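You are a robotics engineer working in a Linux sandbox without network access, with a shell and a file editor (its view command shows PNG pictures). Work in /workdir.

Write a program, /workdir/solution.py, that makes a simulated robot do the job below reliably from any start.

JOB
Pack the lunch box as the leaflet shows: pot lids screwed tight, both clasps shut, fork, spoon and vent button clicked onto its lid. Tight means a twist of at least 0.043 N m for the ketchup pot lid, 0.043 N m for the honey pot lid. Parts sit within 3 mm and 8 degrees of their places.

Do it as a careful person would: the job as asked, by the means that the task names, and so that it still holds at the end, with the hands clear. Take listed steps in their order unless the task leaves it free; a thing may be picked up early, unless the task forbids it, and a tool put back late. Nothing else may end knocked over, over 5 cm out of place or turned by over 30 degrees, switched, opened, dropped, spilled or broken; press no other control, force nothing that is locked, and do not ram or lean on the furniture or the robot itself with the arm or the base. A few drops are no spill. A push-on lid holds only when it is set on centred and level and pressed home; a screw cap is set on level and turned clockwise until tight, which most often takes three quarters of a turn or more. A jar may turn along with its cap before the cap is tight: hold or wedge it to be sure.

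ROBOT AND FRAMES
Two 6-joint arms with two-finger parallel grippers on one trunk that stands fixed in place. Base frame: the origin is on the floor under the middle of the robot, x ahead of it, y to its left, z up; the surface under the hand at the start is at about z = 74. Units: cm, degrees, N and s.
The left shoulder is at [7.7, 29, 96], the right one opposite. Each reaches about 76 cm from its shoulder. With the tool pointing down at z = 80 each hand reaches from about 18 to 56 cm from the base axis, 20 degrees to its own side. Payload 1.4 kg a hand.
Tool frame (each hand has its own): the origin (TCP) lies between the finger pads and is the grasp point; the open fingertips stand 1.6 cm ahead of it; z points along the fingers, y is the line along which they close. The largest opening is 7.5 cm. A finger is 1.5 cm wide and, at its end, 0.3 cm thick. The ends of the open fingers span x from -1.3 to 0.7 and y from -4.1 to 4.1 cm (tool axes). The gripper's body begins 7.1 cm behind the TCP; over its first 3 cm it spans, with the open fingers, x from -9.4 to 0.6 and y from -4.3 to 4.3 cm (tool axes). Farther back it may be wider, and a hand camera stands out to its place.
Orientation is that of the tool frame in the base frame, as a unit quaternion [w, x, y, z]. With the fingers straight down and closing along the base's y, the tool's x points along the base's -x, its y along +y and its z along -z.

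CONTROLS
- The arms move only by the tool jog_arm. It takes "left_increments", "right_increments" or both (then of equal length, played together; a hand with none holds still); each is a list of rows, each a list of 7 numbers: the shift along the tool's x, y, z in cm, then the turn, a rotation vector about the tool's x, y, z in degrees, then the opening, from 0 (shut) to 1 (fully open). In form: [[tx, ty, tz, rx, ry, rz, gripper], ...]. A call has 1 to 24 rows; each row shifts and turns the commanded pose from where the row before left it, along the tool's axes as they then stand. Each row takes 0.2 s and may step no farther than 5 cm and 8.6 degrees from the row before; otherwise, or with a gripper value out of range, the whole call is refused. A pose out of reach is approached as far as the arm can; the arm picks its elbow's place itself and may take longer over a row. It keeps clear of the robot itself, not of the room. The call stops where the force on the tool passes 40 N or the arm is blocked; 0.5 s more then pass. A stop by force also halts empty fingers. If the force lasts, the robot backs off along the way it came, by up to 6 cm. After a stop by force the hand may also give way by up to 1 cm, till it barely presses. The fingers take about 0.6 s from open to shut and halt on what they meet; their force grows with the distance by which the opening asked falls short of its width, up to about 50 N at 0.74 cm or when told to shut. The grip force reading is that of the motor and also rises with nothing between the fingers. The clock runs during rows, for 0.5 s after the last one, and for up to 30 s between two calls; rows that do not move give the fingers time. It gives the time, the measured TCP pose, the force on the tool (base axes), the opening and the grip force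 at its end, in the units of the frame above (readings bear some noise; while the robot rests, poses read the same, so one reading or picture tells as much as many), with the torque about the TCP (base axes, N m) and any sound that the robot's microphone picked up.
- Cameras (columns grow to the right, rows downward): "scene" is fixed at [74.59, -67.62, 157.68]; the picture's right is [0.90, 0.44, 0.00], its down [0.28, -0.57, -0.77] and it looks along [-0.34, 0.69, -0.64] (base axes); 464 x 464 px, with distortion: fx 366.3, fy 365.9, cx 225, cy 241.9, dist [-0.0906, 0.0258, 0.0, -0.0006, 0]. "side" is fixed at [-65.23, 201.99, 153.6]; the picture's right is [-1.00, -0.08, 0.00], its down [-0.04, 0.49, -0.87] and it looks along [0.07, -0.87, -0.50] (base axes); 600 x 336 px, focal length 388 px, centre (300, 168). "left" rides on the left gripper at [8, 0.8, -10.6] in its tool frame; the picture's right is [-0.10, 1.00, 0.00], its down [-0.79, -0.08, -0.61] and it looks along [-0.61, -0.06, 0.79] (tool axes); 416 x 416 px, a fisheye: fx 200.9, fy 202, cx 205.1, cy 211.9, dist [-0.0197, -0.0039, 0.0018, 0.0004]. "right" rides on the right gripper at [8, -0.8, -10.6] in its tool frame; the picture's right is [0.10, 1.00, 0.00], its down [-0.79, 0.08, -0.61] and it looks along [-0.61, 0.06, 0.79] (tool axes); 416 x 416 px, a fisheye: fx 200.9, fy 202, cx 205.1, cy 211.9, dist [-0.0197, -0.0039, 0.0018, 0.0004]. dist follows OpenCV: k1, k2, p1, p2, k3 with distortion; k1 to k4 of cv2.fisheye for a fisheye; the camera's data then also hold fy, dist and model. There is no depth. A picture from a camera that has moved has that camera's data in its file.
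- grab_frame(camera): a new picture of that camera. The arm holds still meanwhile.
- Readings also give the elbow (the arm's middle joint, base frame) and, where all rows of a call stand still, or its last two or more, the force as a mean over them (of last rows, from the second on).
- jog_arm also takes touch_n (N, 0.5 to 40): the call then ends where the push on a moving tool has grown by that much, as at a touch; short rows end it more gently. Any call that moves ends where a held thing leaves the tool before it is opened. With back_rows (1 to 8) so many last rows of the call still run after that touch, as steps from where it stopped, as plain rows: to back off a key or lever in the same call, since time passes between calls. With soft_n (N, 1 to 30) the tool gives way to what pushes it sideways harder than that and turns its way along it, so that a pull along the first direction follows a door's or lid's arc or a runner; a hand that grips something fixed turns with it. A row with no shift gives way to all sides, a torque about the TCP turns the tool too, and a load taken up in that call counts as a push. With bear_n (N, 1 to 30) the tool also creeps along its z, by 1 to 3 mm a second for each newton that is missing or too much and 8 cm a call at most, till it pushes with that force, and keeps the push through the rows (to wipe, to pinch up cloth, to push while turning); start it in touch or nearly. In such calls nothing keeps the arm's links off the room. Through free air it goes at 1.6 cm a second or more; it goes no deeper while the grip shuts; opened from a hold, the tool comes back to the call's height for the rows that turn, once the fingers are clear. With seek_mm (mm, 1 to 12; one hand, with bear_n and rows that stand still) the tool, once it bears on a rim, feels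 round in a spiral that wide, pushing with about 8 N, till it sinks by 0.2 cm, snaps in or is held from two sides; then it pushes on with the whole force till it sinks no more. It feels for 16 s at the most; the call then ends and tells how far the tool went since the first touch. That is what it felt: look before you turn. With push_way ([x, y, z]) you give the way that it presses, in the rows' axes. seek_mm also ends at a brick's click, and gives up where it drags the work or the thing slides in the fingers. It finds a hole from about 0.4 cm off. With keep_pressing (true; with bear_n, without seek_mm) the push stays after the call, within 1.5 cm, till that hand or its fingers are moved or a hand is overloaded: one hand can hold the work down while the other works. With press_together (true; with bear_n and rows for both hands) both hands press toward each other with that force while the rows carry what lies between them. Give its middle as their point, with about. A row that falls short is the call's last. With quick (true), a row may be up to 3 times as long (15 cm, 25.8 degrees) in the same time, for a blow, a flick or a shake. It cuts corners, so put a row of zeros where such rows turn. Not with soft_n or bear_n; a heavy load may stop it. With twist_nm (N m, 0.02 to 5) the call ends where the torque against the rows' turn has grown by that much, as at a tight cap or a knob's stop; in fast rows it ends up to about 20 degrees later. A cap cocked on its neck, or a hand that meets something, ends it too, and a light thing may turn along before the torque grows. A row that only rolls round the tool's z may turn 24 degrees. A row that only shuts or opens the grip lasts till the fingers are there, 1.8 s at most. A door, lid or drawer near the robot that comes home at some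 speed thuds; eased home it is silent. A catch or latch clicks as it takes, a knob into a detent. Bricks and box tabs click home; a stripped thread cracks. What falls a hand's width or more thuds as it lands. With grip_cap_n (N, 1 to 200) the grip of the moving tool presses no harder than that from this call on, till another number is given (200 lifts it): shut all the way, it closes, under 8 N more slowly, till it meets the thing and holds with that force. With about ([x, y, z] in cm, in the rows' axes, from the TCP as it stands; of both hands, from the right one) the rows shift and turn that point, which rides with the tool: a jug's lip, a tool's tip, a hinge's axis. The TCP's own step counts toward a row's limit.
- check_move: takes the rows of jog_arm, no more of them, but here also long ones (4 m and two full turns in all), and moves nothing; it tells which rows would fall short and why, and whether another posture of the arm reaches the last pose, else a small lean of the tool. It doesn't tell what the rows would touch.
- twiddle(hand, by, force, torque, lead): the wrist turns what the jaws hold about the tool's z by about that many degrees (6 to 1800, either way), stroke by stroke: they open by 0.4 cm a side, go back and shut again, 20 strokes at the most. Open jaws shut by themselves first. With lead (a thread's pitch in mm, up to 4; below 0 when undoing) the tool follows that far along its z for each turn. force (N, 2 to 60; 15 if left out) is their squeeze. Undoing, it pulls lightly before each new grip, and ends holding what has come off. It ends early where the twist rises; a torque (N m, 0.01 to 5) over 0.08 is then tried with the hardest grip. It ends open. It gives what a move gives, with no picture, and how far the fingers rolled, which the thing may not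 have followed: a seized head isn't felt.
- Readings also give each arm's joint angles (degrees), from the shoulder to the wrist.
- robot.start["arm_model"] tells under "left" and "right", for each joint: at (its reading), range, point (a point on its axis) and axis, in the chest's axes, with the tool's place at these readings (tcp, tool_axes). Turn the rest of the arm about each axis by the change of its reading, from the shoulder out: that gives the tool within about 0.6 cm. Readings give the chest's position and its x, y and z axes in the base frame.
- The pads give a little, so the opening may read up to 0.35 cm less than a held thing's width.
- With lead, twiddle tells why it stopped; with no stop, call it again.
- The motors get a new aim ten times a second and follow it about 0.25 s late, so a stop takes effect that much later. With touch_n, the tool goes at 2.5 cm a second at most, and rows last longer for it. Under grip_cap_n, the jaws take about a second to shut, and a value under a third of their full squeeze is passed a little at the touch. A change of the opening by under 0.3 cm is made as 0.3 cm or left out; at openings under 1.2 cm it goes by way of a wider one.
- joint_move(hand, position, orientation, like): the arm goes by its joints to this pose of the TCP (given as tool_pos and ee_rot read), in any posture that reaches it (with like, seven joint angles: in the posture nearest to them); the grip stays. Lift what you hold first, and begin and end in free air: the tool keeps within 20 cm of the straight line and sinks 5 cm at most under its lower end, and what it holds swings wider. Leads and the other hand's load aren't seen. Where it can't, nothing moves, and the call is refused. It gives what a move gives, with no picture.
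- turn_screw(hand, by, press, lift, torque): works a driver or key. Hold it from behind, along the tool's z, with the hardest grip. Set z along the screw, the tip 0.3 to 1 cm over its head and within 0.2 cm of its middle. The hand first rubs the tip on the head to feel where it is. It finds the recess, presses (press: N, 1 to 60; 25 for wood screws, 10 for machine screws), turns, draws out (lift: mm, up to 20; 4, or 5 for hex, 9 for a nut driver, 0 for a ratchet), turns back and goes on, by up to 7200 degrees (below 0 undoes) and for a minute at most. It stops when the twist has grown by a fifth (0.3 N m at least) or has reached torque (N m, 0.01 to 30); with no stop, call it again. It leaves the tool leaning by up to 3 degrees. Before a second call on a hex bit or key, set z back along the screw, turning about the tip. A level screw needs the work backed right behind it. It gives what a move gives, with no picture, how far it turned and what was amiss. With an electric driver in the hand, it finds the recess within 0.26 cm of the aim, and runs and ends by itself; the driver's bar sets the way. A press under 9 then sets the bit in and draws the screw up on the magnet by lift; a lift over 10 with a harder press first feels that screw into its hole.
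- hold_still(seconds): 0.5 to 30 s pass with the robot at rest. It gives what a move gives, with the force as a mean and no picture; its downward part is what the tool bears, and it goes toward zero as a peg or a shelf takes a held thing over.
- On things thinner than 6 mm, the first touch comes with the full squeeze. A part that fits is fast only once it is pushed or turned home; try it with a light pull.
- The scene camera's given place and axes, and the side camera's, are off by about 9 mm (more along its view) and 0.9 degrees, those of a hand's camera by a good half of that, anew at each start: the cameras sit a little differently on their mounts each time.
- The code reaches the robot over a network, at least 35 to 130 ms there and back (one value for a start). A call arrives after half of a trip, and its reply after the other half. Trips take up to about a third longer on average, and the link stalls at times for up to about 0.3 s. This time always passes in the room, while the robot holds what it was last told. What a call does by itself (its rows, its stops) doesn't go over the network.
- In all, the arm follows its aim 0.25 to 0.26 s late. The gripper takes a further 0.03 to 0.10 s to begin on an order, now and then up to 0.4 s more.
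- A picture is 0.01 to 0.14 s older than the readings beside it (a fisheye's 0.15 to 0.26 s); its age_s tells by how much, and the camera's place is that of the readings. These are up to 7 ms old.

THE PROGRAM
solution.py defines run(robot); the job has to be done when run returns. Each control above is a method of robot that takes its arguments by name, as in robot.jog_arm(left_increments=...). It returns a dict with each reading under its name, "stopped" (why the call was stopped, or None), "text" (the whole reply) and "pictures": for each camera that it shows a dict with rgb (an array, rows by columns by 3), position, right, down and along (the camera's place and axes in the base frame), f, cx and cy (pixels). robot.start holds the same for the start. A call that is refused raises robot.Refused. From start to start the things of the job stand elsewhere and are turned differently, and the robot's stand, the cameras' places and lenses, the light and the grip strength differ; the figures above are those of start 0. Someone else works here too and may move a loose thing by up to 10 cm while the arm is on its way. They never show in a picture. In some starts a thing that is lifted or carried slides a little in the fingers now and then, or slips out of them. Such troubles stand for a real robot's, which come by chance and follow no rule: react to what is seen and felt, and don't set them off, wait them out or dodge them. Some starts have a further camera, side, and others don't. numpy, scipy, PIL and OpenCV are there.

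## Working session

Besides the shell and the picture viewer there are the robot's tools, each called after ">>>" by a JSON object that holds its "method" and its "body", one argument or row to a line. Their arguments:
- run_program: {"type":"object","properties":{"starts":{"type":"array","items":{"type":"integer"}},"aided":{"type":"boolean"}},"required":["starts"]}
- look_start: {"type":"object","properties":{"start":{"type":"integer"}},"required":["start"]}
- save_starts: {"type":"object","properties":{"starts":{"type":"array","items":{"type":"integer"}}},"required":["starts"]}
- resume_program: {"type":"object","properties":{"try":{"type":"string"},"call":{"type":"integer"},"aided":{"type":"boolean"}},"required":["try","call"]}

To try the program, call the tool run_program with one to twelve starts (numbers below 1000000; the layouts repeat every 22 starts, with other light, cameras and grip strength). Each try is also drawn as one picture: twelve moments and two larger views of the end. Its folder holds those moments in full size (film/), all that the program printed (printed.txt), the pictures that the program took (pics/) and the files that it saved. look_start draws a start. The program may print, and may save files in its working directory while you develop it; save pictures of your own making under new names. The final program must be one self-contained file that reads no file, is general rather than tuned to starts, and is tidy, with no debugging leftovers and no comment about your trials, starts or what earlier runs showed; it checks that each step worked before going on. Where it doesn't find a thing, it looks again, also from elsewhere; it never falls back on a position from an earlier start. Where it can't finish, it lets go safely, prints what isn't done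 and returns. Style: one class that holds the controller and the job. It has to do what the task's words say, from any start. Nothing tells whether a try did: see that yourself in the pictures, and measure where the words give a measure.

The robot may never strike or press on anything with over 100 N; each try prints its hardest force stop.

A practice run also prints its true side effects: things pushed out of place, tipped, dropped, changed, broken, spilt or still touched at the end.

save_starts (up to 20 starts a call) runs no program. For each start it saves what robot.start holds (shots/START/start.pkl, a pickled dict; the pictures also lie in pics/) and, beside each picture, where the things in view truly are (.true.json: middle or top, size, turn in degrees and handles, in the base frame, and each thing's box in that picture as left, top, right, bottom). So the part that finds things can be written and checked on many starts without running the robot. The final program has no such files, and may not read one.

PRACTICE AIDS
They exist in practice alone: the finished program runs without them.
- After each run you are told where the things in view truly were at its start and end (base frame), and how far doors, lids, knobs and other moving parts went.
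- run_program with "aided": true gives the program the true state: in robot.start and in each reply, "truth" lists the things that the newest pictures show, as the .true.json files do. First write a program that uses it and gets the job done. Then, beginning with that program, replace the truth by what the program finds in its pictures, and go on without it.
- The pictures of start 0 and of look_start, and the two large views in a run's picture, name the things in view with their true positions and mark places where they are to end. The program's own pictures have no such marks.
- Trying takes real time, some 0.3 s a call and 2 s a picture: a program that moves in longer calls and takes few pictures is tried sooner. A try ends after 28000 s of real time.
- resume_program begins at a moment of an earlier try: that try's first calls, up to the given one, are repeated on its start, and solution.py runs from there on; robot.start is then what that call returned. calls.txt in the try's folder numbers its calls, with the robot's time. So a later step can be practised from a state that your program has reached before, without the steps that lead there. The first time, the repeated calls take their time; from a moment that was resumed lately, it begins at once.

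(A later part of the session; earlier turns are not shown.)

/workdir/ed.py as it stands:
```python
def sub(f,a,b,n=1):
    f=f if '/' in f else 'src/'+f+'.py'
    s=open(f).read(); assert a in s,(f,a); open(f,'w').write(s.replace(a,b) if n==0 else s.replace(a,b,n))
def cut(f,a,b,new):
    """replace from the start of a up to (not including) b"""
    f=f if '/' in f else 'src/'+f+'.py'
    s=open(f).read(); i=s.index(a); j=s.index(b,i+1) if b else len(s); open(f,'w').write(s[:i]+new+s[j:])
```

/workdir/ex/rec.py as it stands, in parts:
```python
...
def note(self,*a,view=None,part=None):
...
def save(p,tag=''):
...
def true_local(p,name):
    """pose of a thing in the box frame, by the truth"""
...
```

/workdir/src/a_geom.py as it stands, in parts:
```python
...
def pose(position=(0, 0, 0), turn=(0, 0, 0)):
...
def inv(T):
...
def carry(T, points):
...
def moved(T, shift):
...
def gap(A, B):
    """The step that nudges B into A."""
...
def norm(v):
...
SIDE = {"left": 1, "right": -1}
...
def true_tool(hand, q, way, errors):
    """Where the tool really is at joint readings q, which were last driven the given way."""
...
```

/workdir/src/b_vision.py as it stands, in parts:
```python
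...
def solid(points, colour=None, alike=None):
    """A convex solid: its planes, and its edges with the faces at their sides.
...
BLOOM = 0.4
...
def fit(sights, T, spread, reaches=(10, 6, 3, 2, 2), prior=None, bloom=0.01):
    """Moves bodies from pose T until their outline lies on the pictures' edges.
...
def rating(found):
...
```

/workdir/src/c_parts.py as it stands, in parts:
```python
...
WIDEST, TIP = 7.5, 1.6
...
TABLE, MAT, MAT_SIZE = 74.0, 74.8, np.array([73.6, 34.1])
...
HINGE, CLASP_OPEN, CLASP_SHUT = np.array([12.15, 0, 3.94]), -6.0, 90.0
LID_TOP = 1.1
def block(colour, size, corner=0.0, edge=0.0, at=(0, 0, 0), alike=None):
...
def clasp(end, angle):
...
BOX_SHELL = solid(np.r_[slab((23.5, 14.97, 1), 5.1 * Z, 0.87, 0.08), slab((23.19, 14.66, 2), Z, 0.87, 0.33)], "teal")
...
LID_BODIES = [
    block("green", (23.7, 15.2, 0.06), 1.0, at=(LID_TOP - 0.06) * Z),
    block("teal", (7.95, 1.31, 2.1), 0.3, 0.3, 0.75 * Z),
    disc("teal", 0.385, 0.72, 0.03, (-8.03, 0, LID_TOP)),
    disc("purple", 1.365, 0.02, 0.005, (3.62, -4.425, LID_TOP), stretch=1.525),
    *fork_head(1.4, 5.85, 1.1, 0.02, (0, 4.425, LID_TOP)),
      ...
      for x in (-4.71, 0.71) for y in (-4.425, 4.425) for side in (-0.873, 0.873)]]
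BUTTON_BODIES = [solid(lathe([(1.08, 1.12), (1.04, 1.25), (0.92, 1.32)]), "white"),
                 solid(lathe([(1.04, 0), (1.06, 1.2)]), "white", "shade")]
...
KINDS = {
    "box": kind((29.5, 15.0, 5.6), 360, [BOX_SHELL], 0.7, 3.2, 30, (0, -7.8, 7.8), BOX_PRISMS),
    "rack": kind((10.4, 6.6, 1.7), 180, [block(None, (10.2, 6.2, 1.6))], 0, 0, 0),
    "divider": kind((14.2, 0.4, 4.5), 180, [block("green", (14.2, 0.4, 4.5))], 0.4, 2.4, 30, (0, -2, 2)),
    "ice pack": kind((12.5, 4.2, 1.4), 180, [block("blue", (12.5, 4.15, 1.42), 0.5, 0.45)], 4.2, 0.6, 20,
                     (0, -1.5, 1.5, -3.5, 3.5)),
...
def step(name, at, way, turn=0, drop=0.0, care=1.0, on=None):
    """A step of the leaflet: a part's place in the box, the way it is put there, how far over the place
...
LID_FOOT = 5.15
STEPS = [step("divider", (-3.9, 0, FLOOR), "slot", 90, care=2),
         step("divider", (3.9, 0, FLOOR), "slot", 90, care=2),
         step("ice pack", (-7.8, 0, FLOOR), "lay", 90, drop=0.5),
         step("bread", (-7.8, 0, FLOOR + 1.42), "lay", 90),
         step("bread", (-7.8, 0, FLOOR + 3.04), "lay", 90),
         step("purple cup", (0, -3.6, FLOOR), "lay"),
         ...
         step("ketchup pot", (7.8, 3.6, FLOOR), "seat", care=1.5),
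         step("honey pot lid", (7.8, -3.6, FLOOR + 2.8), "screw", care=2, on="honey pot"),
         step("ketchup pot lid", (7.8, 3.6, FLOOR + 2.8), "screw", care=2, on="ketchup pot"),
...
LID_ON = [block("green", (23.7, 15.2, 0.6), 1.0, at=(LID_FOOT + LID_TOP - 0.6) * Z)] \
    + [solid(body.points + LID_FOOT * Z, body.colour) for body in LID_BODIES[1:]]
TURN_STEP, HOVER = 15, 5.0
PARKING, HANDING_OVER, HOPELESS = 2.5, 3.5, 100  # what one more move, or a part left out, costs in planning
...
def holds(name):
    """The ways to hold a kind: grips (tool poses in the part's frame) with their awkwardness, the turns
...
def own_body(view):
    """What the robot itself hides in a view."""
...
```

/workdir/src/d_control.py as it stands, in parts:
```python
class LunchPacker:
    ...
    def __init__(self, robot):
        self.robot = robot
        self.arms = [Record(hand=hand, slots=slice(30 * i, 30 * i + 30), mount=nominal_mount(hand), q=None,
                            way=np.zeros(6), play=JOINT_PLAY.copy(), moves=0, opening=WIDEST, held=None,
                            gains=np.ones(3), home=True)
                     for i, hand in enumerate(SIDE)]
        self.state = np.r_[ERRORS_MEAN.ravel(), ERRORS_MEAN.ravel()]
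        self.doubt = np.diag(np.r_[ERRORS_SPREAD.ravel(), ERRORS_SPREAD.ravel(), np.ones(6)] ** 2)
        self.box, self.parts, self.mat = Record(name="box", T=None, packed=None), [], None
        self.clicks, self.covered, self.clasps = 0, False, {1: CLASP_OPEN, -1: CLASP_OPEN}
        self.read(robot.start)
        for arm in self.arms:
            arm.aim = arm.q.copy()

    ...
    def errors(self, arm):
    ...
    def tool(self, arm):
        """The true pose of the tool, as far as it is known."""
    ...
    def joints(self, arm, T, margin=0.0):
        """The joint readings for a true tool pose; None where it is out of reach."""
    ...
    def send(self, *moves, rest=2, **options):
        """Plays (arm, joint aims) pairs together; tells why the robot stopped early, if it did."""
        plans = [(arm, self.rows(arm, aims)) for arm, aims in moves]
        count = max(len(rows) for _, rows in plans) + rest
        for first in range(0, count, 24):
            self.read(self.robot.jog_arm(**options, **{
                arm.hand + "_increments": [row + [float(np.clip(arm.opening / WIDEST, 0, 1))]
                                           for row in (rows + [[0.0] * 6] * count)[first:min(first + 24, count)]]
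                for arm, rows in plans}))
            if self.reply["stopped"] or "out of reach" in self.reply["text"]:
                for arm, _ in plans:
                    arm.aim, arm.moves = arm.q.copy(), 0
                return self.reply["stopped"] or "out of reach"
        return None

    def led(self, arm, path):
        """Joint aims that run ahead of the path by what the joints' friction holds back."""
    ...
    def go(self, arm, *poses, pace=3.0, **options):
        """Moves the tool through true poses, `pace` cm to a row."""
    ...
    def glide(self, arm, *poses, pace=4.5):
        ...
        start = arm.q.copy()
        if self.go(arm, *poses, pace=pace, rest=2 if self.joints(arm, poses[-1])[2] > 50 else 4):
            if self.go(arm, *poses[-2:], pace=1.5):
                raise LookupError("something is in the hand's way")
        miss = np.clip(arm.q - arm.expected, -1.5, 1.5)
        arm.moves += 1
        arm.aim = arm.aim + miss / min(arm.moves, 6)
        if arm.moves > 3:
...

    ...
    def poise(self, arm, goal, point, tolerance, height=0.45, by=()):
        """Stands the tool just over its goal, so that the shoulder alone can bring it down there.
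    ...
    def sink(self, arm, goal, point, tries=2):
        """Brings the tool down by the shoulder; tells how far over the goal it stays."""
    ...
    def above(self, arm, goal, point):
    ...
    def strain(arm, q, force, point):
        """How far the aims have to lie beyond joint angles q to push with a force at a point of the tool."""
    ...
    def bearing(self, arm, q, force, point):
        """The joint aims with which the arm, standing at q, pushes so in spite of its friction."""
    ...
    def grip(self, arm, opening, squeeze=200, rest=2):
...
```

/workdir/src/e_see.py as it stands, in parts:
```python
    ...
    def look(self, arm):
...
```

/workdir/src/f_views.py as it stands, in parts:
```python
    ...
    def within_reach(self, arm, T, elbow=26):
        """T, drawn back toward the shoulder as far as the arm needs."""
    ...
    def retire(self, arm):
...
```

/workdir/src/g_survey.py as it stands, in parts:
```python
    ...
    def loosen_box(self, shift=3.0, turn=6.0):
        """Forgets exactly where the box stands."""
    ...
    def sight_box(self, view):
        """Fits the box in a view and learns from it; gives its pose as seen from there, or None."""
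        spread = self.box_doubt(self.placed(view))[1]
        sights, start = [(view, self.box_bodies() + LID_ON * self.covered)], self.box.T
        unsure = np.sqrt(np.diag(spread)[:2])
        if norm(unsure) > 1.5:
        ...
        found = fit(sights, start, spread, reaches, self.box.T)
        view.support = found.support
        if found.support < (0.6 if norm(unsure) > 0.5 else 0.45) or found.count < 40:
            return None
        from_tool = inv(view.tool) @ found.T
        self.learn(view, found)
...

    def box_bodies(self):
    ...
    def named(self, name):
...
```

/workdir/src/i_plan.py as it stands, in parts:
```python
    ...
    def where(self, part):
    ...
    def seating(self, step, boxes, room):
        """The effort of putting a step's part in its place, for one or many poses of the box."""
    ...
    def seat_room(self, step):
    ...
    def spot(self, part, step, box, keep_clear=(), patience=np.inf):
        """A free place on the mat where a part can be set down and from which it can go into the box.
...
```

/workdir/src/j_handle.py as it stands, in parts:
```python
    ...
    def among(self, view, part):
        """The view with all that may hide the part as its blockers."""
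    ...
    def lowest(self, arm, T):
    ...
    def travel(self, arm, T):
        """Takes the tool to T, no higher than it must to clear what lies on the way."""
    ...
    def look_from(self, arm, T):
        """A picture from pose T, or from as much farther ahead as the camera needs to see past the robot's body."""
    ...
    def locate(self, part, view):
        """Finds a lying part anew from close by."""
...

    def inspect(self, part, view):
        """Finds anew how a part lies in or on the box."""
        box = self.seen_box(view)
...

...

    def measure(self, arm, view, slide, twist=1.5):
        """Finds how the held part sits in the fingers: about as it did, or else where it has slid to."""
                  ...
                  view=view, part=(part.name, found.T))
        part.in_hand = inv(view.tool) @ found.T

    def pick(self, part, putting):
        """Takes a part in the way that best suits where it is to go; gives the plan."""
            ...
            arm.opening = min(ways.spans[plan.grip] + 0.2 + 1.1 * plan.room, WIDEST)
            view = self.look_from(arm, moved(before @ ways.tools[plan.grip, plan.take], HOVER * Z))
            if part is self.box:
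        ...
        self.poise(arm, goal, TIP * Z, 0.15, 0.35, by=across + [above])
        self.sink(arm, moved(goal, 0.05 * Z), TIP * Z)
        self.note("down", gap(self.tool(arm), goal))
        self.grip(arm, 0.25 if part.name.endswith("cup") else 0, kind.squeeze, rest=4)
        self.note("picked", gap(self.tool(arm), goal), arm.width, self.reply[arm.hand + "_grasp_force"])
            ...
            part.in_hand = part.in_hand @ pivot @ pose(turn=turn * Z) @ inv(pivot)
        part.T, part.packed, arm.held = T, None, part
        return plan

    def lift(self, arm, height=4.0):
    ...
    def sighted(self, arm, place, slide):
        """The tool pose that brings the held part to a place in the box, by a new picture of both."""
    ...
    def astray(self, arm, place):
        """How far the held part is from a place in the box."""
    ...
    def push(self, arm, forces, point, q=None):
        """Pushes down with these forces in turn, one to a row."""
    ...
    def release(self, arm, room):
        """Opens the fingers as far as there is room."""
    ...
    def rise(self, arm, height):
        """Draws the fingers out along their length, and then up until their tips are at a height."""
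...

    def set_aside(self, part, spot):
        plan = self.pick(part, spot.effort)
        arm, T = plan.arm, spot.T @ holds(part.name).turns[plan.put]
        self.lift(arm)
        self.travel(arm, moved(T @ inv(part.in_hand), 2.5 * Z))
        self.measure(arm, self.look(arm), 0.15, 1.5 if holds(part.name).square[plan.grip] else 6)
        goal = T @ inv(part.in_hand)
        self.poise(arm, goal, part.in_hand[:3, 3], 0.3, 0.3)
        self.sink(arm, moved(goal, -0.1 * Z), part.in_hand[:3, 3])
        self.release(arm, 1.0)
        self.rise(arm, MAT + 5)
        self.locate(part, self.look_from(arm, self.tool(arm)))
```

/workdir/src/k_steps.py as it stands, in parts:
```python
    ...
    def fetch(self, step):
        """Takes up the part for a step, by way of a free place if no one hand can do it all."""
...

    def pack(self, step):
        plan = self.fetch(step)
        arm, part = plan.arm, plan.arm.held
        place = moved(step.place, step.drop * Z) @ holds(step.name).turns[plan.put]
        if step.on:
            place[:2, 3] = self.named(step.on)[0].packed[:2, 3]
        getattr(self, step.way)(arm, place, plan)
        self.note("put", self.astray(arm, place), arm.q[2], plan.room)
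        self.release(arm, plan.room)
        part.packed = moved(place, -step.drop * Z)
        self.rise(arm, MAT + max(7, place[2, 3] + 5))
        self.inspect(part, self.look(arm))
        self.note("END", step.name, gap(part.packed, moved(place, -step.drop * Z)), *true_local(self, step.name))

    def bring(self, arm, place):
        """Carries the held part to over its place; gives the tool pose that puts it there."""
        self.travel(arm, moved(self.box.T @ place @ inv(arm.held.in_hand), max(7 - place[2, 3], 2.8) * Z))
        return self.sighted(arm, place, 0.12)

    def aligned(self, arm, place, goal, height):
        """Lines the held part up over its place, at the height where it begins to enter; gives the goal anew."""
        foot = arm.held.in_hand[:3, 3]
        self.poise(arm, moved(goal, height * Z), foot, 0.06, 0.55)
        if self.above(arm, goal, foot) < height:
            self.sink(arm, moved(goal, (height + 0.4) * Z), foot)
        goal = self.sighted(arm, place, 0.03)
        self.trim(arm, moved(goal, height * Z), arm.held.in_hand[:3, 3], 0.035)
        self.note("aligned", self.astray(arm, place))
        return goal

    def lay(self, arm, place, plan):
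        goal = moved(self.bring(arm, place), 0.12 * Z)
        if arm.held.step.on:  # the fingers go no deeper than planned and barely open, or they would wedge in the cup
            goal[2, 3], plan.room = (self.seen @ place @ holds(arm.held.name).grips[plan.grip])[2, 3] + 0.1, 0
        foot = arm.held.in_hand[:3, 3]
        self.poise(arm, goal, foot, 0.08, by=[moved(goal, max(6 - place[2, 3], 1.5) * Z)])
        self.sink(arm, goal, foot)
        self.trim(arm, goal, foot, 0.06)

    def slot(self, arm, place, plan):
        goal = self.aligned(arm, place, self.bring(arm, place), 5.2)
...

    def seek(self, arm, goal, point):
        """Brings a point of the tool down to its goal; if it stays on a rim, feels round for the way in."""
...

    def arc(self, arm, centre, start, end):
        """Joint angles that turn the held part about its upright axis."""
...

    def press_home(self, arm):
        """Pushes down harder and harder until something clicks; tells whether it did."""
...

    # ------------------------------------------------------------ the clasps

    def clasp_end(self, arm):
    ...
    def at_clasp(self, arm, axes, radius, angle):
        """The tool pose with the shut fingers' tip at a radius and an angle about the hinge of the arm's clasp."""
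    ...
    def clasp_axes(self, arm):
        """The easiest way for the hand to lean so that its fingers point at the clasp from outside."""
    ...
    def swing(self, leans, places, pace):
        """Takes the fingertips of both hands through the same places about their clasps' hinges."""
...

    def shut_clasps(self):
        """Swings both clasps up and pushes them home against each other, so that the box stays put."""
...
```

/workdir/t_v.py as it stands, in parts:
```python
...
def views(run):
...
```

```bash
cd /workdir && grep -h -e stroke -e 'set on' -e 'END.*pot lid' runs/032_start3/log.txt runs/033_start3/log.txt | cut -c1-150; cat dev2.py | head -60
```

```text
#343 set on [-.02 -.21 .09 -.62 -.27 -.06]
#344 stroke 90 [-.05 -.02 .02 .09 .11 -89.8] 4.20 [-3.90 -3.20 .60]
#349 stroke 210 [0.10 .04 -.02 .61 -.15 -90.2] 4.16 [-.32 -1.35 .29]
#354 stroke 330 [0.08 .03 -.11 .27 -.39 -90.2] 4.18 [-2.33 -1.08 .01]
#359 stroke 450 [0.09 -.00 .00 .35 -.62 -89.9] 4.20 [-2.83 -2.71 .05]
#364 stroke 570 [-.02 -.02 -.14 .55 -.29 -90.3] 4.16 [-.36 -.76 .31]
#367 END honey pot lid [-.16 .02 -.00 .04 .06 -.38] [7.73 -3.56 2.90 117.0 .00]
#404 set on [0.01 -.20 .07 1.35 -.04 -.09]
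#405 stroke 90 [-.01 -.14 -.01 .04 -.08 -90.2] 4.22 [1.80 1.00 -1.20]
#410 stroke 210 [-.24 -.21 -.39 -.79 -.13 -90.2] 4.22 [3.45 1.59 -2.01]
#415 stroke 330 [-.37 -.37 -.65 -.54 -.09 -89.7] 4.22 [6.54 3.24 -1.95]
#420 stroke 450 [-.66 -.51 -.95 -.78 -.56 -89.3] 4.18 [0.10 1.51 -1.66]
#425 stroke 570 [-1.14 -.84 -1.36 -1.71 -.40 -88.5] 4.16 [0.66 2.82 -1.44]
#428 END ketchup pot lid [-.11 -.20 .00 -.02 .02 -.53] [7.79 3.54 2.90 142.0 .00]
#340 set on [0.02 -.12 .05 -.69 -.34 .14]
#341 stroke 90 [-.07 -.03 -.23 .00 -.22 -89.9] 4.22 [-2.49 -2.14 16.2] [-.01 -.10 .06] 0.33
#346 stroke 210 [-.30 -.09 -.84 -1.03 .40 -90.0] 4.20 [-2.90 -2.06 12.9] [0.05 -.18 .04] 0.45
#351 stroke 330 [-.31 -.08 -.78 -.63 .25 -90.0] 4.26 [-2.78 -1.99 13.6] [0.04 -.20 .02] 0.25
#356 stroke 450 [-.22 -.13 -.66 -.41 -.33 -89.6] 4.22 [-2.22 -2.18 13.7] [-.06 -.11 .09] 0.50
#361 stroke 570 [-.36 -.11 -.76 -.85 -.49 -89.3] 4.24 [-2.91 -2.50 14.0] [0.04 -.17 .12] 0.67
#366 stroke 690 [-.29 -.18 -.67 -.61 -.44 -89.2] 4.24 [-1.79 -1.61 13.8] [-.05 -.12 .14] 0.86
#371 stroke 810 [-.41 -.19 -.70 -.66 -.35 -89.5] 4.24 [-1.91 -2.92 13.9] [0.00 -.09 .13] 0.35
#375 END honey pot lid [-.12 -.05 -.00 .08 .05 .21] [7.82 -3.59 2.90 -123.0 .00]
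#418 set on [-.03 -.12 .08 -.18 .54 -.21]
#419 stroke 90 [0.01 -.21 -.23 -.71 -.15 -90.0] 4.22 [2.53 1.67 12.3] [0.09 -.21 .04] 0.67
#424 stroke 210 [-.24 -.32 -.62 -1.45 .06 -90.0] 4.24 [2.57 1.32 11.4] [0.24 -.19 .04] 0.53
#429 stroke 330 [-.18 -.29 -.65 -1.21 .22 -90.1] 4.22 [2.83 1.35 11.9] [0.21 -.25 .07] 0.56
#434 stroke 450 [-.12 -.29 -.64 -.90 .29 -89.1] 4.24 [4.29 1.74 11.1] [0.21 -.18 .19] 1.54
#439 stroke 570 [-.12 -.33 -.95 -.73 -.21 -89.3] 4.20 [4.48 2.38 10.4] [0.04 -.08 .15] 1.19
#444 stroke 690 [-.19 -.35 -.65 -1.07 -.09 -89.3] 4.26 [2.07 1.40 11.1] [0.19 -.25 .17] 1.13
#449 stroke 810 [-.22 -.47 -.85 -.97 -.18 -89.3] 4.20 [4.49 2.35 9.97] [0.10 -.17 .19] 1.11
#453 END ketchup pot lid [-.03 -.19 .01 -.01 .03 -.67] [7.79 3.54 2.90 -122.0 .00]
from dev import *
NEEDED=[s.name for s in STEPS]
def packer(start,robot=None):
    s=''.join(open(f).read().strip('\n')+'\n\n' for f in sorted(glob.glob('/workdir/src/[d-y]_*.py')))
    import dev
    exec(compile(s,'cls','exec'),vars(dev))
    return dev.LunchPacker(robot or Record(start=start))
def logviews(p,run,s):
    L=pickle.load(open(f'{run}/log.pkl','rb')); st=pickle.load(open(f'shots/{s}/start.pkl','rb')); cmd={h:toolpose(st,h) for h in SIDE}; out=[]
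    for e in L:
        if e[0]=='jog':
            for r in e[2]: cmd[e[1]]=cmd[e[1]]@pose(r[:3],r[3:6])
        elif e[0]=='pic' and e[1] in SIDE:
            arm=p.arms[list(SIDE).index(e[1])]; p.read(e[3]); arm.aim=inverse(e[1],cmd[e[1]])
            if arm.aim is None or np.abs(arm.aim-arm.q).max()>3: arm.aim=arm.q
            p.robot=Record(grab_frame=lambda camera:e[2]); out.append(p.look(arm))
    return out
def unpack(d):
    v=make_view(d['pic'],d['T']); v.tool=d['tool']; v.width=d['width']; v.blockers=[(b,v.tool) for b in gripper(round(v.width,1))]; return v
def zoom(v,P,size,sc=8,items=(),pts=(),gam=.8,n=420):
    """a pinhole picture looking at P, upright, `size` cm wide"""
    e=v.T[:3,3]; f=unit(np.array(P,float)-e); r=unit(np.cross(f,Z)); d=np.cross(f,r); k=size/n
    i,j=np.meshgrid(np.arange(n)-n/2,np.arange(n)-n/2); G=np.array(P)+i[...,None]*k*r+j[...,None]*k*d
    im=cv2.remap(v.picture['rgb'].astype(np.float32),project(v,G).astype(np.float32),None,cv2.INTER_LANCZOS4); im=np.ascontiguousarray((255*(im/255).clip(0,1)**gam).astype(np.uint8)[...,::-1])
    D=norm(np.array(P)-e)
    def px(Q): Q=np.array(Q,float)-e; return np.c_[Q@r,Q@d]/(Q@f)[:,None]*D/k+n/2
    for bodies,T in items:
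        l=outline(v,bodies,T,spacing=1.5)
        if l is None: continue
        ee,w=find_edges(v,l,2)
        for p,a,b in zip(px(l.points),ee,w): cv2.circle(im,tuple(np.int32(p*16)),16,(255,255,255) if b>.5 and abs(a)<1 else (0,0,0),-1,cv2.LINE_AA,4)
    for Q in pts:
        for p in px(Q): cv2.circle(im,tuple(np.int32(p*16)),20,(0,255,255),-1,cv2.LINE_AA,4)
    return im
def loadcalls(run):
    f=open(f'{run}/calls.pkl','rb'); out=[]
    while True:
        try: out.append(pickle.load(f))
        except EOFError: return out
def runpic(run,n,cam):
    d=json.load(open(f'{run}/pics/{n:03d}_{cam}.json')); d['rgb']=cv2.imread(f'{run}/pics/{n:03d}_{cam}.png')[...,::-1]; return d
def rundir(s): return sorted(glob.glob(f'/workdir/runs/01[347]_start{s}'))[0]
def surveyed(s,run=None):
    """packer and its views from a logged run"""
    run=run or rundir(s); C=loadcalls(run); p=packer(C[0][2]); out=[]
    fs=[f for f in sorted(glob.glob(run+'/pics/*.png'),key=lambda f:int(os.path.basename(f).split('_')[0])) if not os.path.basename(f).startswith('000_')]
    for name,k,r in C[1:]:
        if name=='grab_frame':
            f=fs.pop(0); n,cam=os.path.basename(f)[:-4].split('_'); pic=runpic(run,int(n),cam)
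            if cam in SIDE:
                p.robot=Record(grab_frame=lambda camera:{'pictures':{cam:pic}}); out.append(p.look(p.arms[list(SIDE).index(cam)]))
        elif 'left_tool_pos' in r: p.read(r)
    return p,out
TN={'lunch box':'box','egg bread finger':'bread','pink snack cup':'pink cup','purple snack cup':'purple cup','cherry tomato':'tomato','round cheese':'cheese','lunch box lid':'box lid','lunch fork':'fork','lunch spoon':'spoon'}
def ready(s):
    p,V=surveyed(s); p.state,p.doubt,A,T=pickle.load(open(f'v/cal{s}.pkl','rb')); p.box=Record(name='box',T=T)
    for a,(m,g) in zip(p.arms,A): a.mount,a.gains=m,g
    for v in V: vars(v).update(vars(make_view(v.picture,v.T,v.arm.gains))); p.placed(v)
    return p,V
```

```bash
cd /workdir && cp -r src src_ctx8_start && python3 - <<'E'
from ed import *
# ---- control
sub('d_control','''            if self.reply["stopped"] or "out of reach" in self.reply["text"]:
                for arm, _ in plans:
                    arm.aim, arm.moves = arm.q.copy(), 0
                return self.reply["stopped"] or "out of reach"
        return None
''','''            stopped = self.reply["stopped"] or "out of reach" in self.reply["text"]
            for arm, _ in plans:
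                if stopped:
                    arm.aim, arm.moves = arm.q.copy(), 0
                if arm.held and arm.opening < 1 and arm.width < 0.6 * arm.held.span:
                    self.lose(arm)
            if stopped:
                return True
        return False

    def lose(self, arm):
        part, arm.held = arm.held, None
        if part is not self.box:
            part.T = self.tool(arm) @ part.in_hand
        raise LookupError(f"the {part.name} has slipped out of the fingers")
''')
sub('d_control','tells why the robot stopped early, if it did.','tells whether the robot stopped early.')
sub('d_control','''        self.clicks, self.covered, self.clasps = 0, False, {1: CLASP_OPEN, -1: CLASP_OPEN}
''','''        self.clicks, self.clasps, self.lid_on, self.done = 0, {1: CLASP_OPEN, -1: CLASP_OPEN}, [], []
        self.doubtful = []
''')
sub('d_control','''        if self.go(arm, *poses, pace=pace, rest=2 if self.joints(arm, poses[-1])[2] > 50 else 4):
            if self.go(arm, *poses[-2:], pace=1.5):
                raise LookupError("something is in the hand's way")
''','''        if self.go(arm, *poses, pace=pace, rest=2 if self.joints(arm, poses[-1])[2] > 50 else 4):
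            self.send((arm, []), rest=5)
            if self.go(arm, *poses[-2:], pace=1.5):
                raise LookupError("something is in the hand's way")
''')
# ---- box sighting
sub('g_survey','''        sights, start = [(view, self.box_bodies() + LID_ON * self.covered)], self.box.T
''','''        view.blockers += [(body, self.where(lid)) for lid in self.named("box lid") for body in [LID_PLATE]
                          if lid.packed is not None and not self.lid_on]
        sights, start = [(view, self.box_bodies() + self.lid_on)], self.box.T
''')
sub('g_survey','''        view.support = found.support
        if found.support < (0.6 if norm(unsure) > 0.5 else 0.45) or found.count < 40:
            return None
''','''        view.support = found.support, found.count
        if found.support < (0.6 if norm(unsure) > 0.5 else 0.42) or found.count < 40:
            hidden = norm(unsure) < 0.5 and found.count <= 90 * found.support
            return self.box.T if hidden else None
''')
sub('c_parts','''LID_ON = [block("green", (23.7, 15.2, 0.6), 1.0, at=(LID_FOOT + LID_TOP - 0.6) * Z)] \\
    + [solid(body.points + LID_FOOT * Z, body.colour) for body in LID_BODIES[1:]]
''','')
sub('c_parts','''BUTTON_BODIES =''','''LID_PLATE = block("green", (23.7, 15.2, 0.6), 1.0, at=(LID_TOP - 0.6) * Z)
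BUTTON_BODIES =''')
sub('c_parts','''"screw", care=2, on="honey pot"),''','''"screw", care=2, on="honey pot"),''')
cut('j_handle','    def inspect(','    def measure(','''    def inspect(self, part, *views):
        """Finds anew how a part lies in or on the box; its height and lean show only in two views."""
        sights = []
        for view in views:
            into_box, view = inv(self.seen_box(view)), self.among(view, part)
            view.T, view.blockers = into_box @ view.T, [(body, into_box @ T) for body, T in view.blockers]
            sights.append((view, KINDS[part.name].bodies))
        spread = (0.5, 0.5, 0.3, 3, 3, 5) if len(views) > 1 else (0.5, 0.5, 0.06, 0.5, 0.5, 5)
        found = fit(sights, part.packed, spread, (10, 7, 5, 3, 2, 2), bloom=BLOOM)
        for view in views: self.note("inspect", part.name, gap(found.T, part.packed), found.support, found.miss, view.support, view=view, part=(part.name, self.box.T @ found.T))
        if found.support < 0.35:
            part.T, part.packed = self.where(part), None
            raise LookupError(f"the {part.name} is not in its place")
        part.packed = found.T

    def seen_box(self, view):
        """The box's pose as seen from a view, looking farther and farther from where it stood."""
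        before = self.doubt.copy()
        for shift in (1.2, 4.5, 0):
            box = self.sight_box(view)
            if box is not None:
                return box
            self.note("nobox", view.support, view=view)
            self.loosen_box(shift, 2 + 2 * shift)
        self.doubt = before
        raise LookupError("the box is not where it was")

''')
sub('j_handle','''        part.in_hand = inv(view.tool) @ found.T

    def pick''','''        if found.support < 0.25:
            raise LookupError(f"the {part.name} does not sit well in the fingers")
        part.in_hand = inv(view.tool) @ found.T

    def pick''')
sub('j_handle','''        self.sink(arm, moved(goal, 0.05 * Z), TIP * Z)
        self.note("down", gap(self.tool(arm), goal))
''','''        if self.sink(arm, moved(goal, 0.05 * Z), TIP * Z) > 0.3 and self.sink(arm, goal, TIP * Z) > 0.45:
            raise LookupError(f"the fingers do not get down beside the {part.name}")
        self.note("down", gap(self.tool(arm), goal))
''')
sub('j_handle','''        part.T, part.packed, arm.held = T, None, part
''','''        part.T, part.packed, part.span, arm.held = T, None, arm.width, part
''')
cut('j_handle','    def set_aside(',None,'''    def set_aside(self, part, spot):
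        plan = self.pick(part, spot.effort)
        self.lift(plan.arm)
        self.set_down(plan.arm, spot.T @ holds(part.name).turns[plan.put], 1.5 if holds(part.name).square[plan.grip] else 6)
        self.locate(part, self.look_from(plan.arm, self.tool(plan.arm)))

    def set_down(self, arm, T, twist=0.0):
        """Stands the held part at T; given how far it may be twisted in the fingers, looks at it first."""
        part = arm.held
        self.travel(arm, moved(T @ inv(part.in_hand), 2.5 * Z))
        if twist:
            self.measure(arm, self.look(arm), 0.15, twist)
        goal = T @ inv(part.in_hand)
        self.poise(arm, goal, part.in_hand[:3, 3], 0.3 if twist else 0.05, 0.3)
        self.sink(arm, moved(goal, -0.1 * Z), part.in_hand[:3, 3])
        self.release(arm, 1.0)
        self.rise(arm, MAT + 5)
''')
sub('j_handle','''            view = self.look_from(arm, moved(before''','''            view = self.look_from(arm, moved(before''')
# ---- steps
cut('k_steps','    def pack(','    def aligned(','''    def pack(self, step):
        """Puts a step's part in its place, and takes it up again for as long as it is seen to sit badly."""
        bias = np.zeros(3)
        for tries_left in (2, 1, 0):
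            plan = self.fetch(step)
            arm, part = plan.arm, plan.arm.held
            place = step.place @ holds(step.name).turns[plan.put]
            if step.on:
                place[:2, 3] += (self.named(step.on)[0].packed - place)[:2, 3] * (1 if step.way == "screw" else 0.6)
            getattr(self, step.way)(arm, moved(place, step.drop * Z + bias), plan)
            self.note("put", self.astray(arm, place), arm.q[2], plan.room)
            self.release(arm, plan.room)
            part.packed = place
            self.rise(arm, MAT + max(7.5, place[2, 3] + 5))
            self.inspect(part, self.look(arm), self.look_across(arm, part))
            miss = gap(part.packed, step.place @ holds(step.name).turns[plan.put])
            fault = max(norm(miss[:2]) / 0.23, abs(miss[2]) / 0.3, norm(miss[3:5]) / (0.8 if step.way == "cover" else 6),
                        abs(miss[5]) / 5 * (KINDS[step.name].period > 0))
            self.note("END", step.name, fault, miss, *true_local(self, step.name))
            if fault < 1 or not tries_left or step.on or self.plan(part, self.seating(step, self.box.T, self.seat_room(step))).cost > 30:
                break
            if step.way == "lay":
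                bias[:2] -= 0.5 * np.clip(miss[:2], -0.4, 0.4)
        if fault > 1.3:
            self.doubtful.append(step.name)
        if step.way == "cover":
            self.lid_on = [solid(carry(step.place, body.points), body.colour) for body in [LID_PLATE] + LID_BODIES[1:]]

    def look_across(self, arm, part):
        """A picture of a part just put down, with the hand swung a quarter turn about it."""
        pivot = pose(self.where(part)[:3, 3])
        poses = [self.within_reach(arm, pivot @ pose(Z, turn * Z) @ inv(pivot) @ self.tool(arm)) for turn in (80, -80)
                 if abs(arm.q[5] - turn * SIDE[arm.hand]) < 105]
        return self.look_from(arm, min(poses, key=lambda T: abs(self.joints(arm, T)[5])))

    def bring(self, arm, place):
        """Carries the held part to over its place; gives the tool pose that puts it there."""
        for _ in range(3):
            expected = self.box.T @ place @ inv(arm.held.in_hand)
            self.travel(arm, moved(expected, max(7 - place[2, 3], 2.8) * Z))
            goal = self.sighted(arm, place, 0.12)
            if norm(gap(goal, expected)[:2]) < 1.2:
                break
        return goal

''')
cut('k_steps','    def seek(','    def arc(','''    def insert(self, arm, place, goal, height, rim):
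        """Lowers the held part into its seat; while it stays up on a rim, lifts it and aims a little differently."""
        for shift in DITHER:
            goal = moved(self.aligned(arm, moved(place, shift), goal, height), -self.seen[:3, :3] @ shift)
            foot = arm.held.in_hand[:3, 3]
            self.sink(arm, moved(goal, self.seen[:3, :3] @ shift - 0.05 * Z), foot, 4)
            self.note("sunk", self.astray(arm, place))
            if self.above(arm, goal, foot) < rim:
                return goal
            self.go(arm, moved(self.tool(arm), 1.0 * Z), pace=0.6, rest=0)
        raise LookupError(f"the {arm.held.name} does not go into its place")

    def seat(self, arm, place, plan):
        goal = self.bring(arm, place)
        self.go(arm, moved(goal, 5.5 * Z), pace=1.3, rest=0)
        self.insert(arm, place, goal, 0.55, 0.3)

    def screw(self, arm, place, plan):
        """Turns the lid on stroke by stroke, bearing down so that the pot holds still, until the twist has risen."""
        self.insert(arm, moved(place, THREAD * Z), self.bring(arm, moved(place, THREAD * Z)), 0.8, 0.4)
        lid, foot = arm.held, arm.held.in_hand[:3, 3]
        free = np.roll(plan.efforts < plan.efforts[plan.put] + 3, -plan.put)
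        behind, ahead = (TURN_STEP * int(np.cumprod(run[:6]).sum()) for run in (free[1:], free[:0:-1]))
        start, turned, twists = 0, 0, []
        while turned < 1100 and (turned < 540 or min(twists[-2:]) < np.mean(sorted(twists)[:2]) + 0.05):
            centre = moved(self.seen @ place, THREAD * (1 - 0.7 * min(turned / 300, 1)) * Z)
            if turned:
                self.grip(arm, KINDS[lid.name].width + 0.6)
                self.send((arm, self.led(arm, self.arc(arm, centre, -ahead, start))), rest=1)
                self.note("back", self.astray(arm, place))
                self.grip(arm, 0, KINDS[lid.name].squeeze, rest=4)
            path = self.arc(arm, centre, start, -ahead)
            aims = self.led(arm, path[:1] * 2 + path)
            self.send((arm, [aim + self.strain(arm, aim, -min(7 + 8 * k, 15) * Z, foot) for k, aim in enumerate(aims)]))
            turned += start + ahead
            twists.append(self.reply[arm.hand + "_torque"][2])
            self.note("stroke", turned, self.astray(arm, place), arm.width, arm.force, twists[-1])
            self.send((arm, np.linspace(arm.aim, aims[-1], 3)[1:]), rest=0)
            start = min(behind, 120 - ahead)

''')
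cut('k_steps','    def press_home(','    # ------------------------------------------------------------ the clasps','''    def press_home(self, arm, force):
        """Pushes down harder and harder, up to a force, and eases off."""
        q = arm.q.copy()
        if not self.push(arm, [*np.linspace(4, force, 7), force, force], TIP * Z):
            self.note("press", gap(self.tool(arm), true_tool(arm.hand, q, arm.way, self.errors(arm))), arm.force)
            self.push(arm, (force / 2, 0, 0), TIP * Z, q)

    def cover(self, arm, place, plan):
        """The lid hides most of the box under it, so the box is first sighted with the lid held to one side."""
        aside = -11 * self.box.T[:3, 1] * np.sign(self.box.T[0, 1])
        self.travel(arm, moved(self.box.T @ place @ inv(arm.held.in_hand), aside + 2.6 * Z))
        goal = self.sighted(arm, place, 0.12)
        self.go(arm, moved(goal, 2.2 * Z), pace=2, rest=0)
        self.insert(arm, place, goal, 0.6, 0.35)
        self.press_home(arm, 22)

    def click(self, arm, place, plan):
        goal = self.bring(arm, place)
        for _ in range(3):
            goal = self.insert(arm, place, goal, 0.75, 0.38)
            self.press_home(arm, 29)
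            if self.above(arm, goal, arm.held.in_hand[:3, 3]) < 0.25:
                return

''')
sub('c_parts','FLOOR + 2.8), "screw"','FLOOR + 2.5), "screw"',0)
sub('c_parts','TURN_STEP, HOVER = 15, 5.0','TURN_STEP, HOVER, THREAD = 15, 5.0, 0.3\nDITHER = 0.09 * np.array([(0, 0, 0), (0, 0, 0), (1, 1, 0), (-1, -1, 0), (1, -1, 0), (-1, 1, 0)])')
cut('k_steps','    def shut_clasps(',None,'''    def clasp_angle(self, view, end):
        """How far a clasp is raised, by a picture."""
        view = Record(**{**vars(view), "blockers": own_body(view) + [(body, self.box.T) for body in [BOX_SHELL] + self.lid_on]})
        return max(np.linspace(CLASP_OPEN, CLASP_SHUT, 13), key=lambda angle: rating(
            fit([(view, clasp(end, angle))], self.box.T, (0.08, 0.08, 0.05, 0.1, 0.1, 0.2), (3, 2))))

    def shut_clasps(self):
        """Swings both clasps up and pushes them home against each other, so that the box stays put."""
        leans, clicks = [self.clasp_axes(arm) for arm in self.arms], self.clicks
        for arm, axes in zip(self.arms, leans):
            arm.opening, arm.home = 0, False
            self.travel(arm, self.at_clasp(arm, axes, 7, 50))
            self.seen_box(self.look(arm))
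        self.swing(leans, [(4.6, 0), (4.2, -18)], 1.5)
        for arm, axes in zip(self.arms, leans):
            self.note("under", gap(self.tool(arm), self.at_clasp(arm, axes, 4.2, -18)), arm.q)
        self.swing(leans, [(2.5, -27)] + [(2.35, angle) for angle in range(-10, 80, 17)], 0.7)
        for force in (4, 8, 12, 16, 20, 24, 28, 31):
            stopped = self.send(*[(arm, [self.bearing(
                arm, self.joints(arm, self.at_clasp(arm, axes, 2.3, 81)),
                force * (-self.clasp_end(arm) * self.box.T[:3, 0] - 0.2 * Z), TIP * Z)]) for arm, axes in zip(self.arms, leans)])
            if stopped or self.clicks >= clicks + 2:
                break
        for arm, axes in zip(self.arms, leans):
            self.note("shove", force, gap(self.tool(arm), self.at_clasp(arm, axes, 2.3, 81)), arm.force)
        self.send(*[(arm, np.linspace(arm.aim, arm.q, 4)[1:]) for arm in self.arms], rest=0)
        self.swing(leans, [(4.5, 50), (7, 50)], 1.5)
        self.clasps = {1: CLASP_SHUT, -1: CLASP_SHUT}
        self.loosen_box(0.6, 3)
        for arm in self.arms:
            view = self.look(arm)
            self.seen_box(view)
            self.clasps[self.clasp_end(arm)] = self.clasp_angle(view, self.clasp_end(arm))
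            self.note("shut", view.support, self.clasps, self.clicks - clicks, view=view)
        if self.clicks >= clicks + 2:
            self.clasps = {1: CLASP_SHUT, -1: CLASP_SHUT}
        if min(self.clasps.values()) < CLASP_SHUT:
            raise LookupError("a clasp is still open")
''')
E
cat > src/l_job.py <<'E'
    # ------------------------------------------------------------ the job

    def let_go(self):
        """Puts back whatever is held, and takes both hands clear."""
        for arm in self.arms:
            if arm.held is self.box:
                self.release(arm, 1.5)
            elif arm.held:
                self.lift(arm)
                self.set_down(arm, arm.held.T)
            elif 0 < arm.width and arm.opening < 1:
                self.grip(arm, min(arm.width + 0.8, WIDEST))
            if self.lowest(arm, self.tool(arm)) < MAT + 8:
                self.rise(arm, MAT + 9)
        for arm in self.arms:
            arm.opening = WIDEST
            self.retire(arm)

    def attempt(self, task, *arguments):
        """Does a task, looking round anew after each mishap; tells whether it got done."""
        for count in range(5):
            try:
                if count:
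                    self.let_go()
                    if self.parts:
                        self.look_again()
                task(*arguments)
                return True
            except (LookupError, RuntimeError, self.robot.Refused) as trouble:
                print(f"Trying again: {trouble}.")
                self.note("TROUBLE", trouble, where(trouble))
        return False

    def run(self):
        tasks = [("find the parts", self.survey), ("bring the box within reach", self.bring_box)] \
            + [(f"put the {step.name} in its place", self.pack, step) for step in STEPS]
        tasks.insert(-3, ("shut the clasps", self.shut_clasps))
        while tasks and self.attempt(*tasks[0][1:]):
            save(self, tasks[0][0])
            tasks.pop(0)
        self.attempt(self.let_go)
        if self.doubtful:
            print("May not sit exactly in place:", ", ".join(self.doubtful))
        print("Not done: " + "; ".join(task[0] for task in tasks) if tasks else "The lunch box is packed.")
E
cat t_s9.py; cat t_p2.py | head -30
```

```text
"""finds the parts offline, writes v/st{s}.pkl"""
from dev2 import *
for s in map(int,sys.argv[1:]):
    if s==18:
        p,V=surveyed(s); sp=[]
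        for arm in p.arms[::-1]:
            wide=[v for v in V if v.arm is arm][:5]; p.balance(arm,wide); sp.append(p.spot_box(wide))
            for v in [v for v in V if v.arm is arm][5:]: vars(v).update(vars(make_view(v.picture,v.T,v.arm.gains))); p.placed(v)
        p.box.T=moved(sp[1],(sp[0]-sp[1])[:3,3]/2); V=[v for v in V if v.q[2]>37]; print(p.calibrate(V))
    else: p,V=ready(s); V=[v for v in V if s!=12 or v.q[2]>30]
    p.box.packed=None; p.find_mat(V); T0=tpose(s,'lunch box'); r=p.ring_end(V)
    if r<0: p.box.T=p.box.T@pose(turn=180*Z)
    G=T0@inv(p.box.T)
    for v in V: v.blockers+=[(BOX_SHELL,p.box.T)]
    C=p.parts=p.search(NEEDED,V,[p.box]); o=['ring %.2f'%r]*int(abs(r)<.3 or abs(wrapped(heading(p.box.T)-heading(T0)))>5)
    tr=[(TN.get(t['name'],t['name']),t) for t in truth_of(s)]
    for c in C:
        T=G@c.T; m=carry(T,KINDS[c.name].size[2]/2*Z); ts=[t for n,t in tr if n==c.name]
        rival,rn=max([(f.rating,f.name) for f in p.found if not any(f.name==k.name and norm(f.T[:2,3]-k.T[:2,3])<1 and abs(wrapped(heading(f.T)-heading(k.T),KINDS[f.name].period or 1))<10 for k in C) and (overlaps(c,f.name,f.T) or (f.name==c.name and not any(overlaps(k,f.name,f.T) for k in C)))]+[(0,'')])
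        e=''
        if ts:
            t_=min(ts,key=lambda t:norm(m-t['centre'])); d=m-t_['centre']; per=KINDS[c.name].period
            dy=wrapped(heading(T)-t_['yaw']-90*(c.name in('ice pack','bread','divider')),per) if per else 0
            if norm(d[:2])>1 or abs(d[2])>.5 or abs(dy)>4 or abs(lean(T)-t_['tilt'])>8: e=' ERR%s y%.0f t%.0f/%d'%(d.round(1),dy,lean(T),t_['tilt'])
        if e or c.rating<.5 or c.rating-rival<.1: o.append('%s %.2f/%s %.2f%s'%(c.name,c.rating,rn,rival,e))
    miss=list(NEEDED); [miss.remove(c.name) for c in C]
    print(s,'; '.join(o),'MISSING %s'%miss if miss else '')
    a,b=p.named('divider'); p.parts.append(Record(name="rack", packed=None,T=pose((*(a.T + b.T)[:2, 3] / 2, MAT), heading(a.T) * Z)))
    pickle.dump({k:v for k,v in vars(p).items() if k not in('robot','found','reply')},open(f'v/st{s}.pkl','wb'))
from dev2 import *
import dev
def state(s):
    p=packer(pickle.load(open(f'shots/{s}/start.pkl','rb'))); vars(p).update(pickle.load(open(f'v/st{s}.pkl','rb'))); type(p).note=lambda *a,**k:None
    for k in p.parts: k.step=None
    return p
if __name__=='__main__':
 for s in map(int,sys.argv[1:]):
    p=state(s); t=time.time(); tr=[]; type(p).note=lambda self,*a:tr.append('%.0f/%.0f'%a[-2:]); B=p.workplace(); t1=time.time()-t; o=[]
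    for k,sp in p.parking(B):
        o.append('%s %.0f'%(k.name[:5],sp.cost))
        if sp.cost<np.inf: k.T=sp.T
    pl=p.plan(p.box,p.effort('box',B,p.room('box',B,p.things(p.box)))); o.append('box %s%.1f'%(pl.arm.hand[0],pl.cost)); b0=p.box.T; p.box.T=B; o.append('|')
    for st in dev.STEPS:
        k,sp,c=p.choose(st); k.step=st; k.packed=st.place
        if sp or c>3.5: o.append('%s%s%.0f'%(''.join(w[:2 if i==0 else 1] for i,w in enumerate(st.name.split())),'>' if sp else ':',c))
    print(s,'%.0f,%.0f>%.0f,%.0f,%.0f'%(*b0[:2,3],*B[:2,3],heading(B)),' '.join(o),'t%.0f'%t1,' '.join(tr[:4]),len(tr))
```

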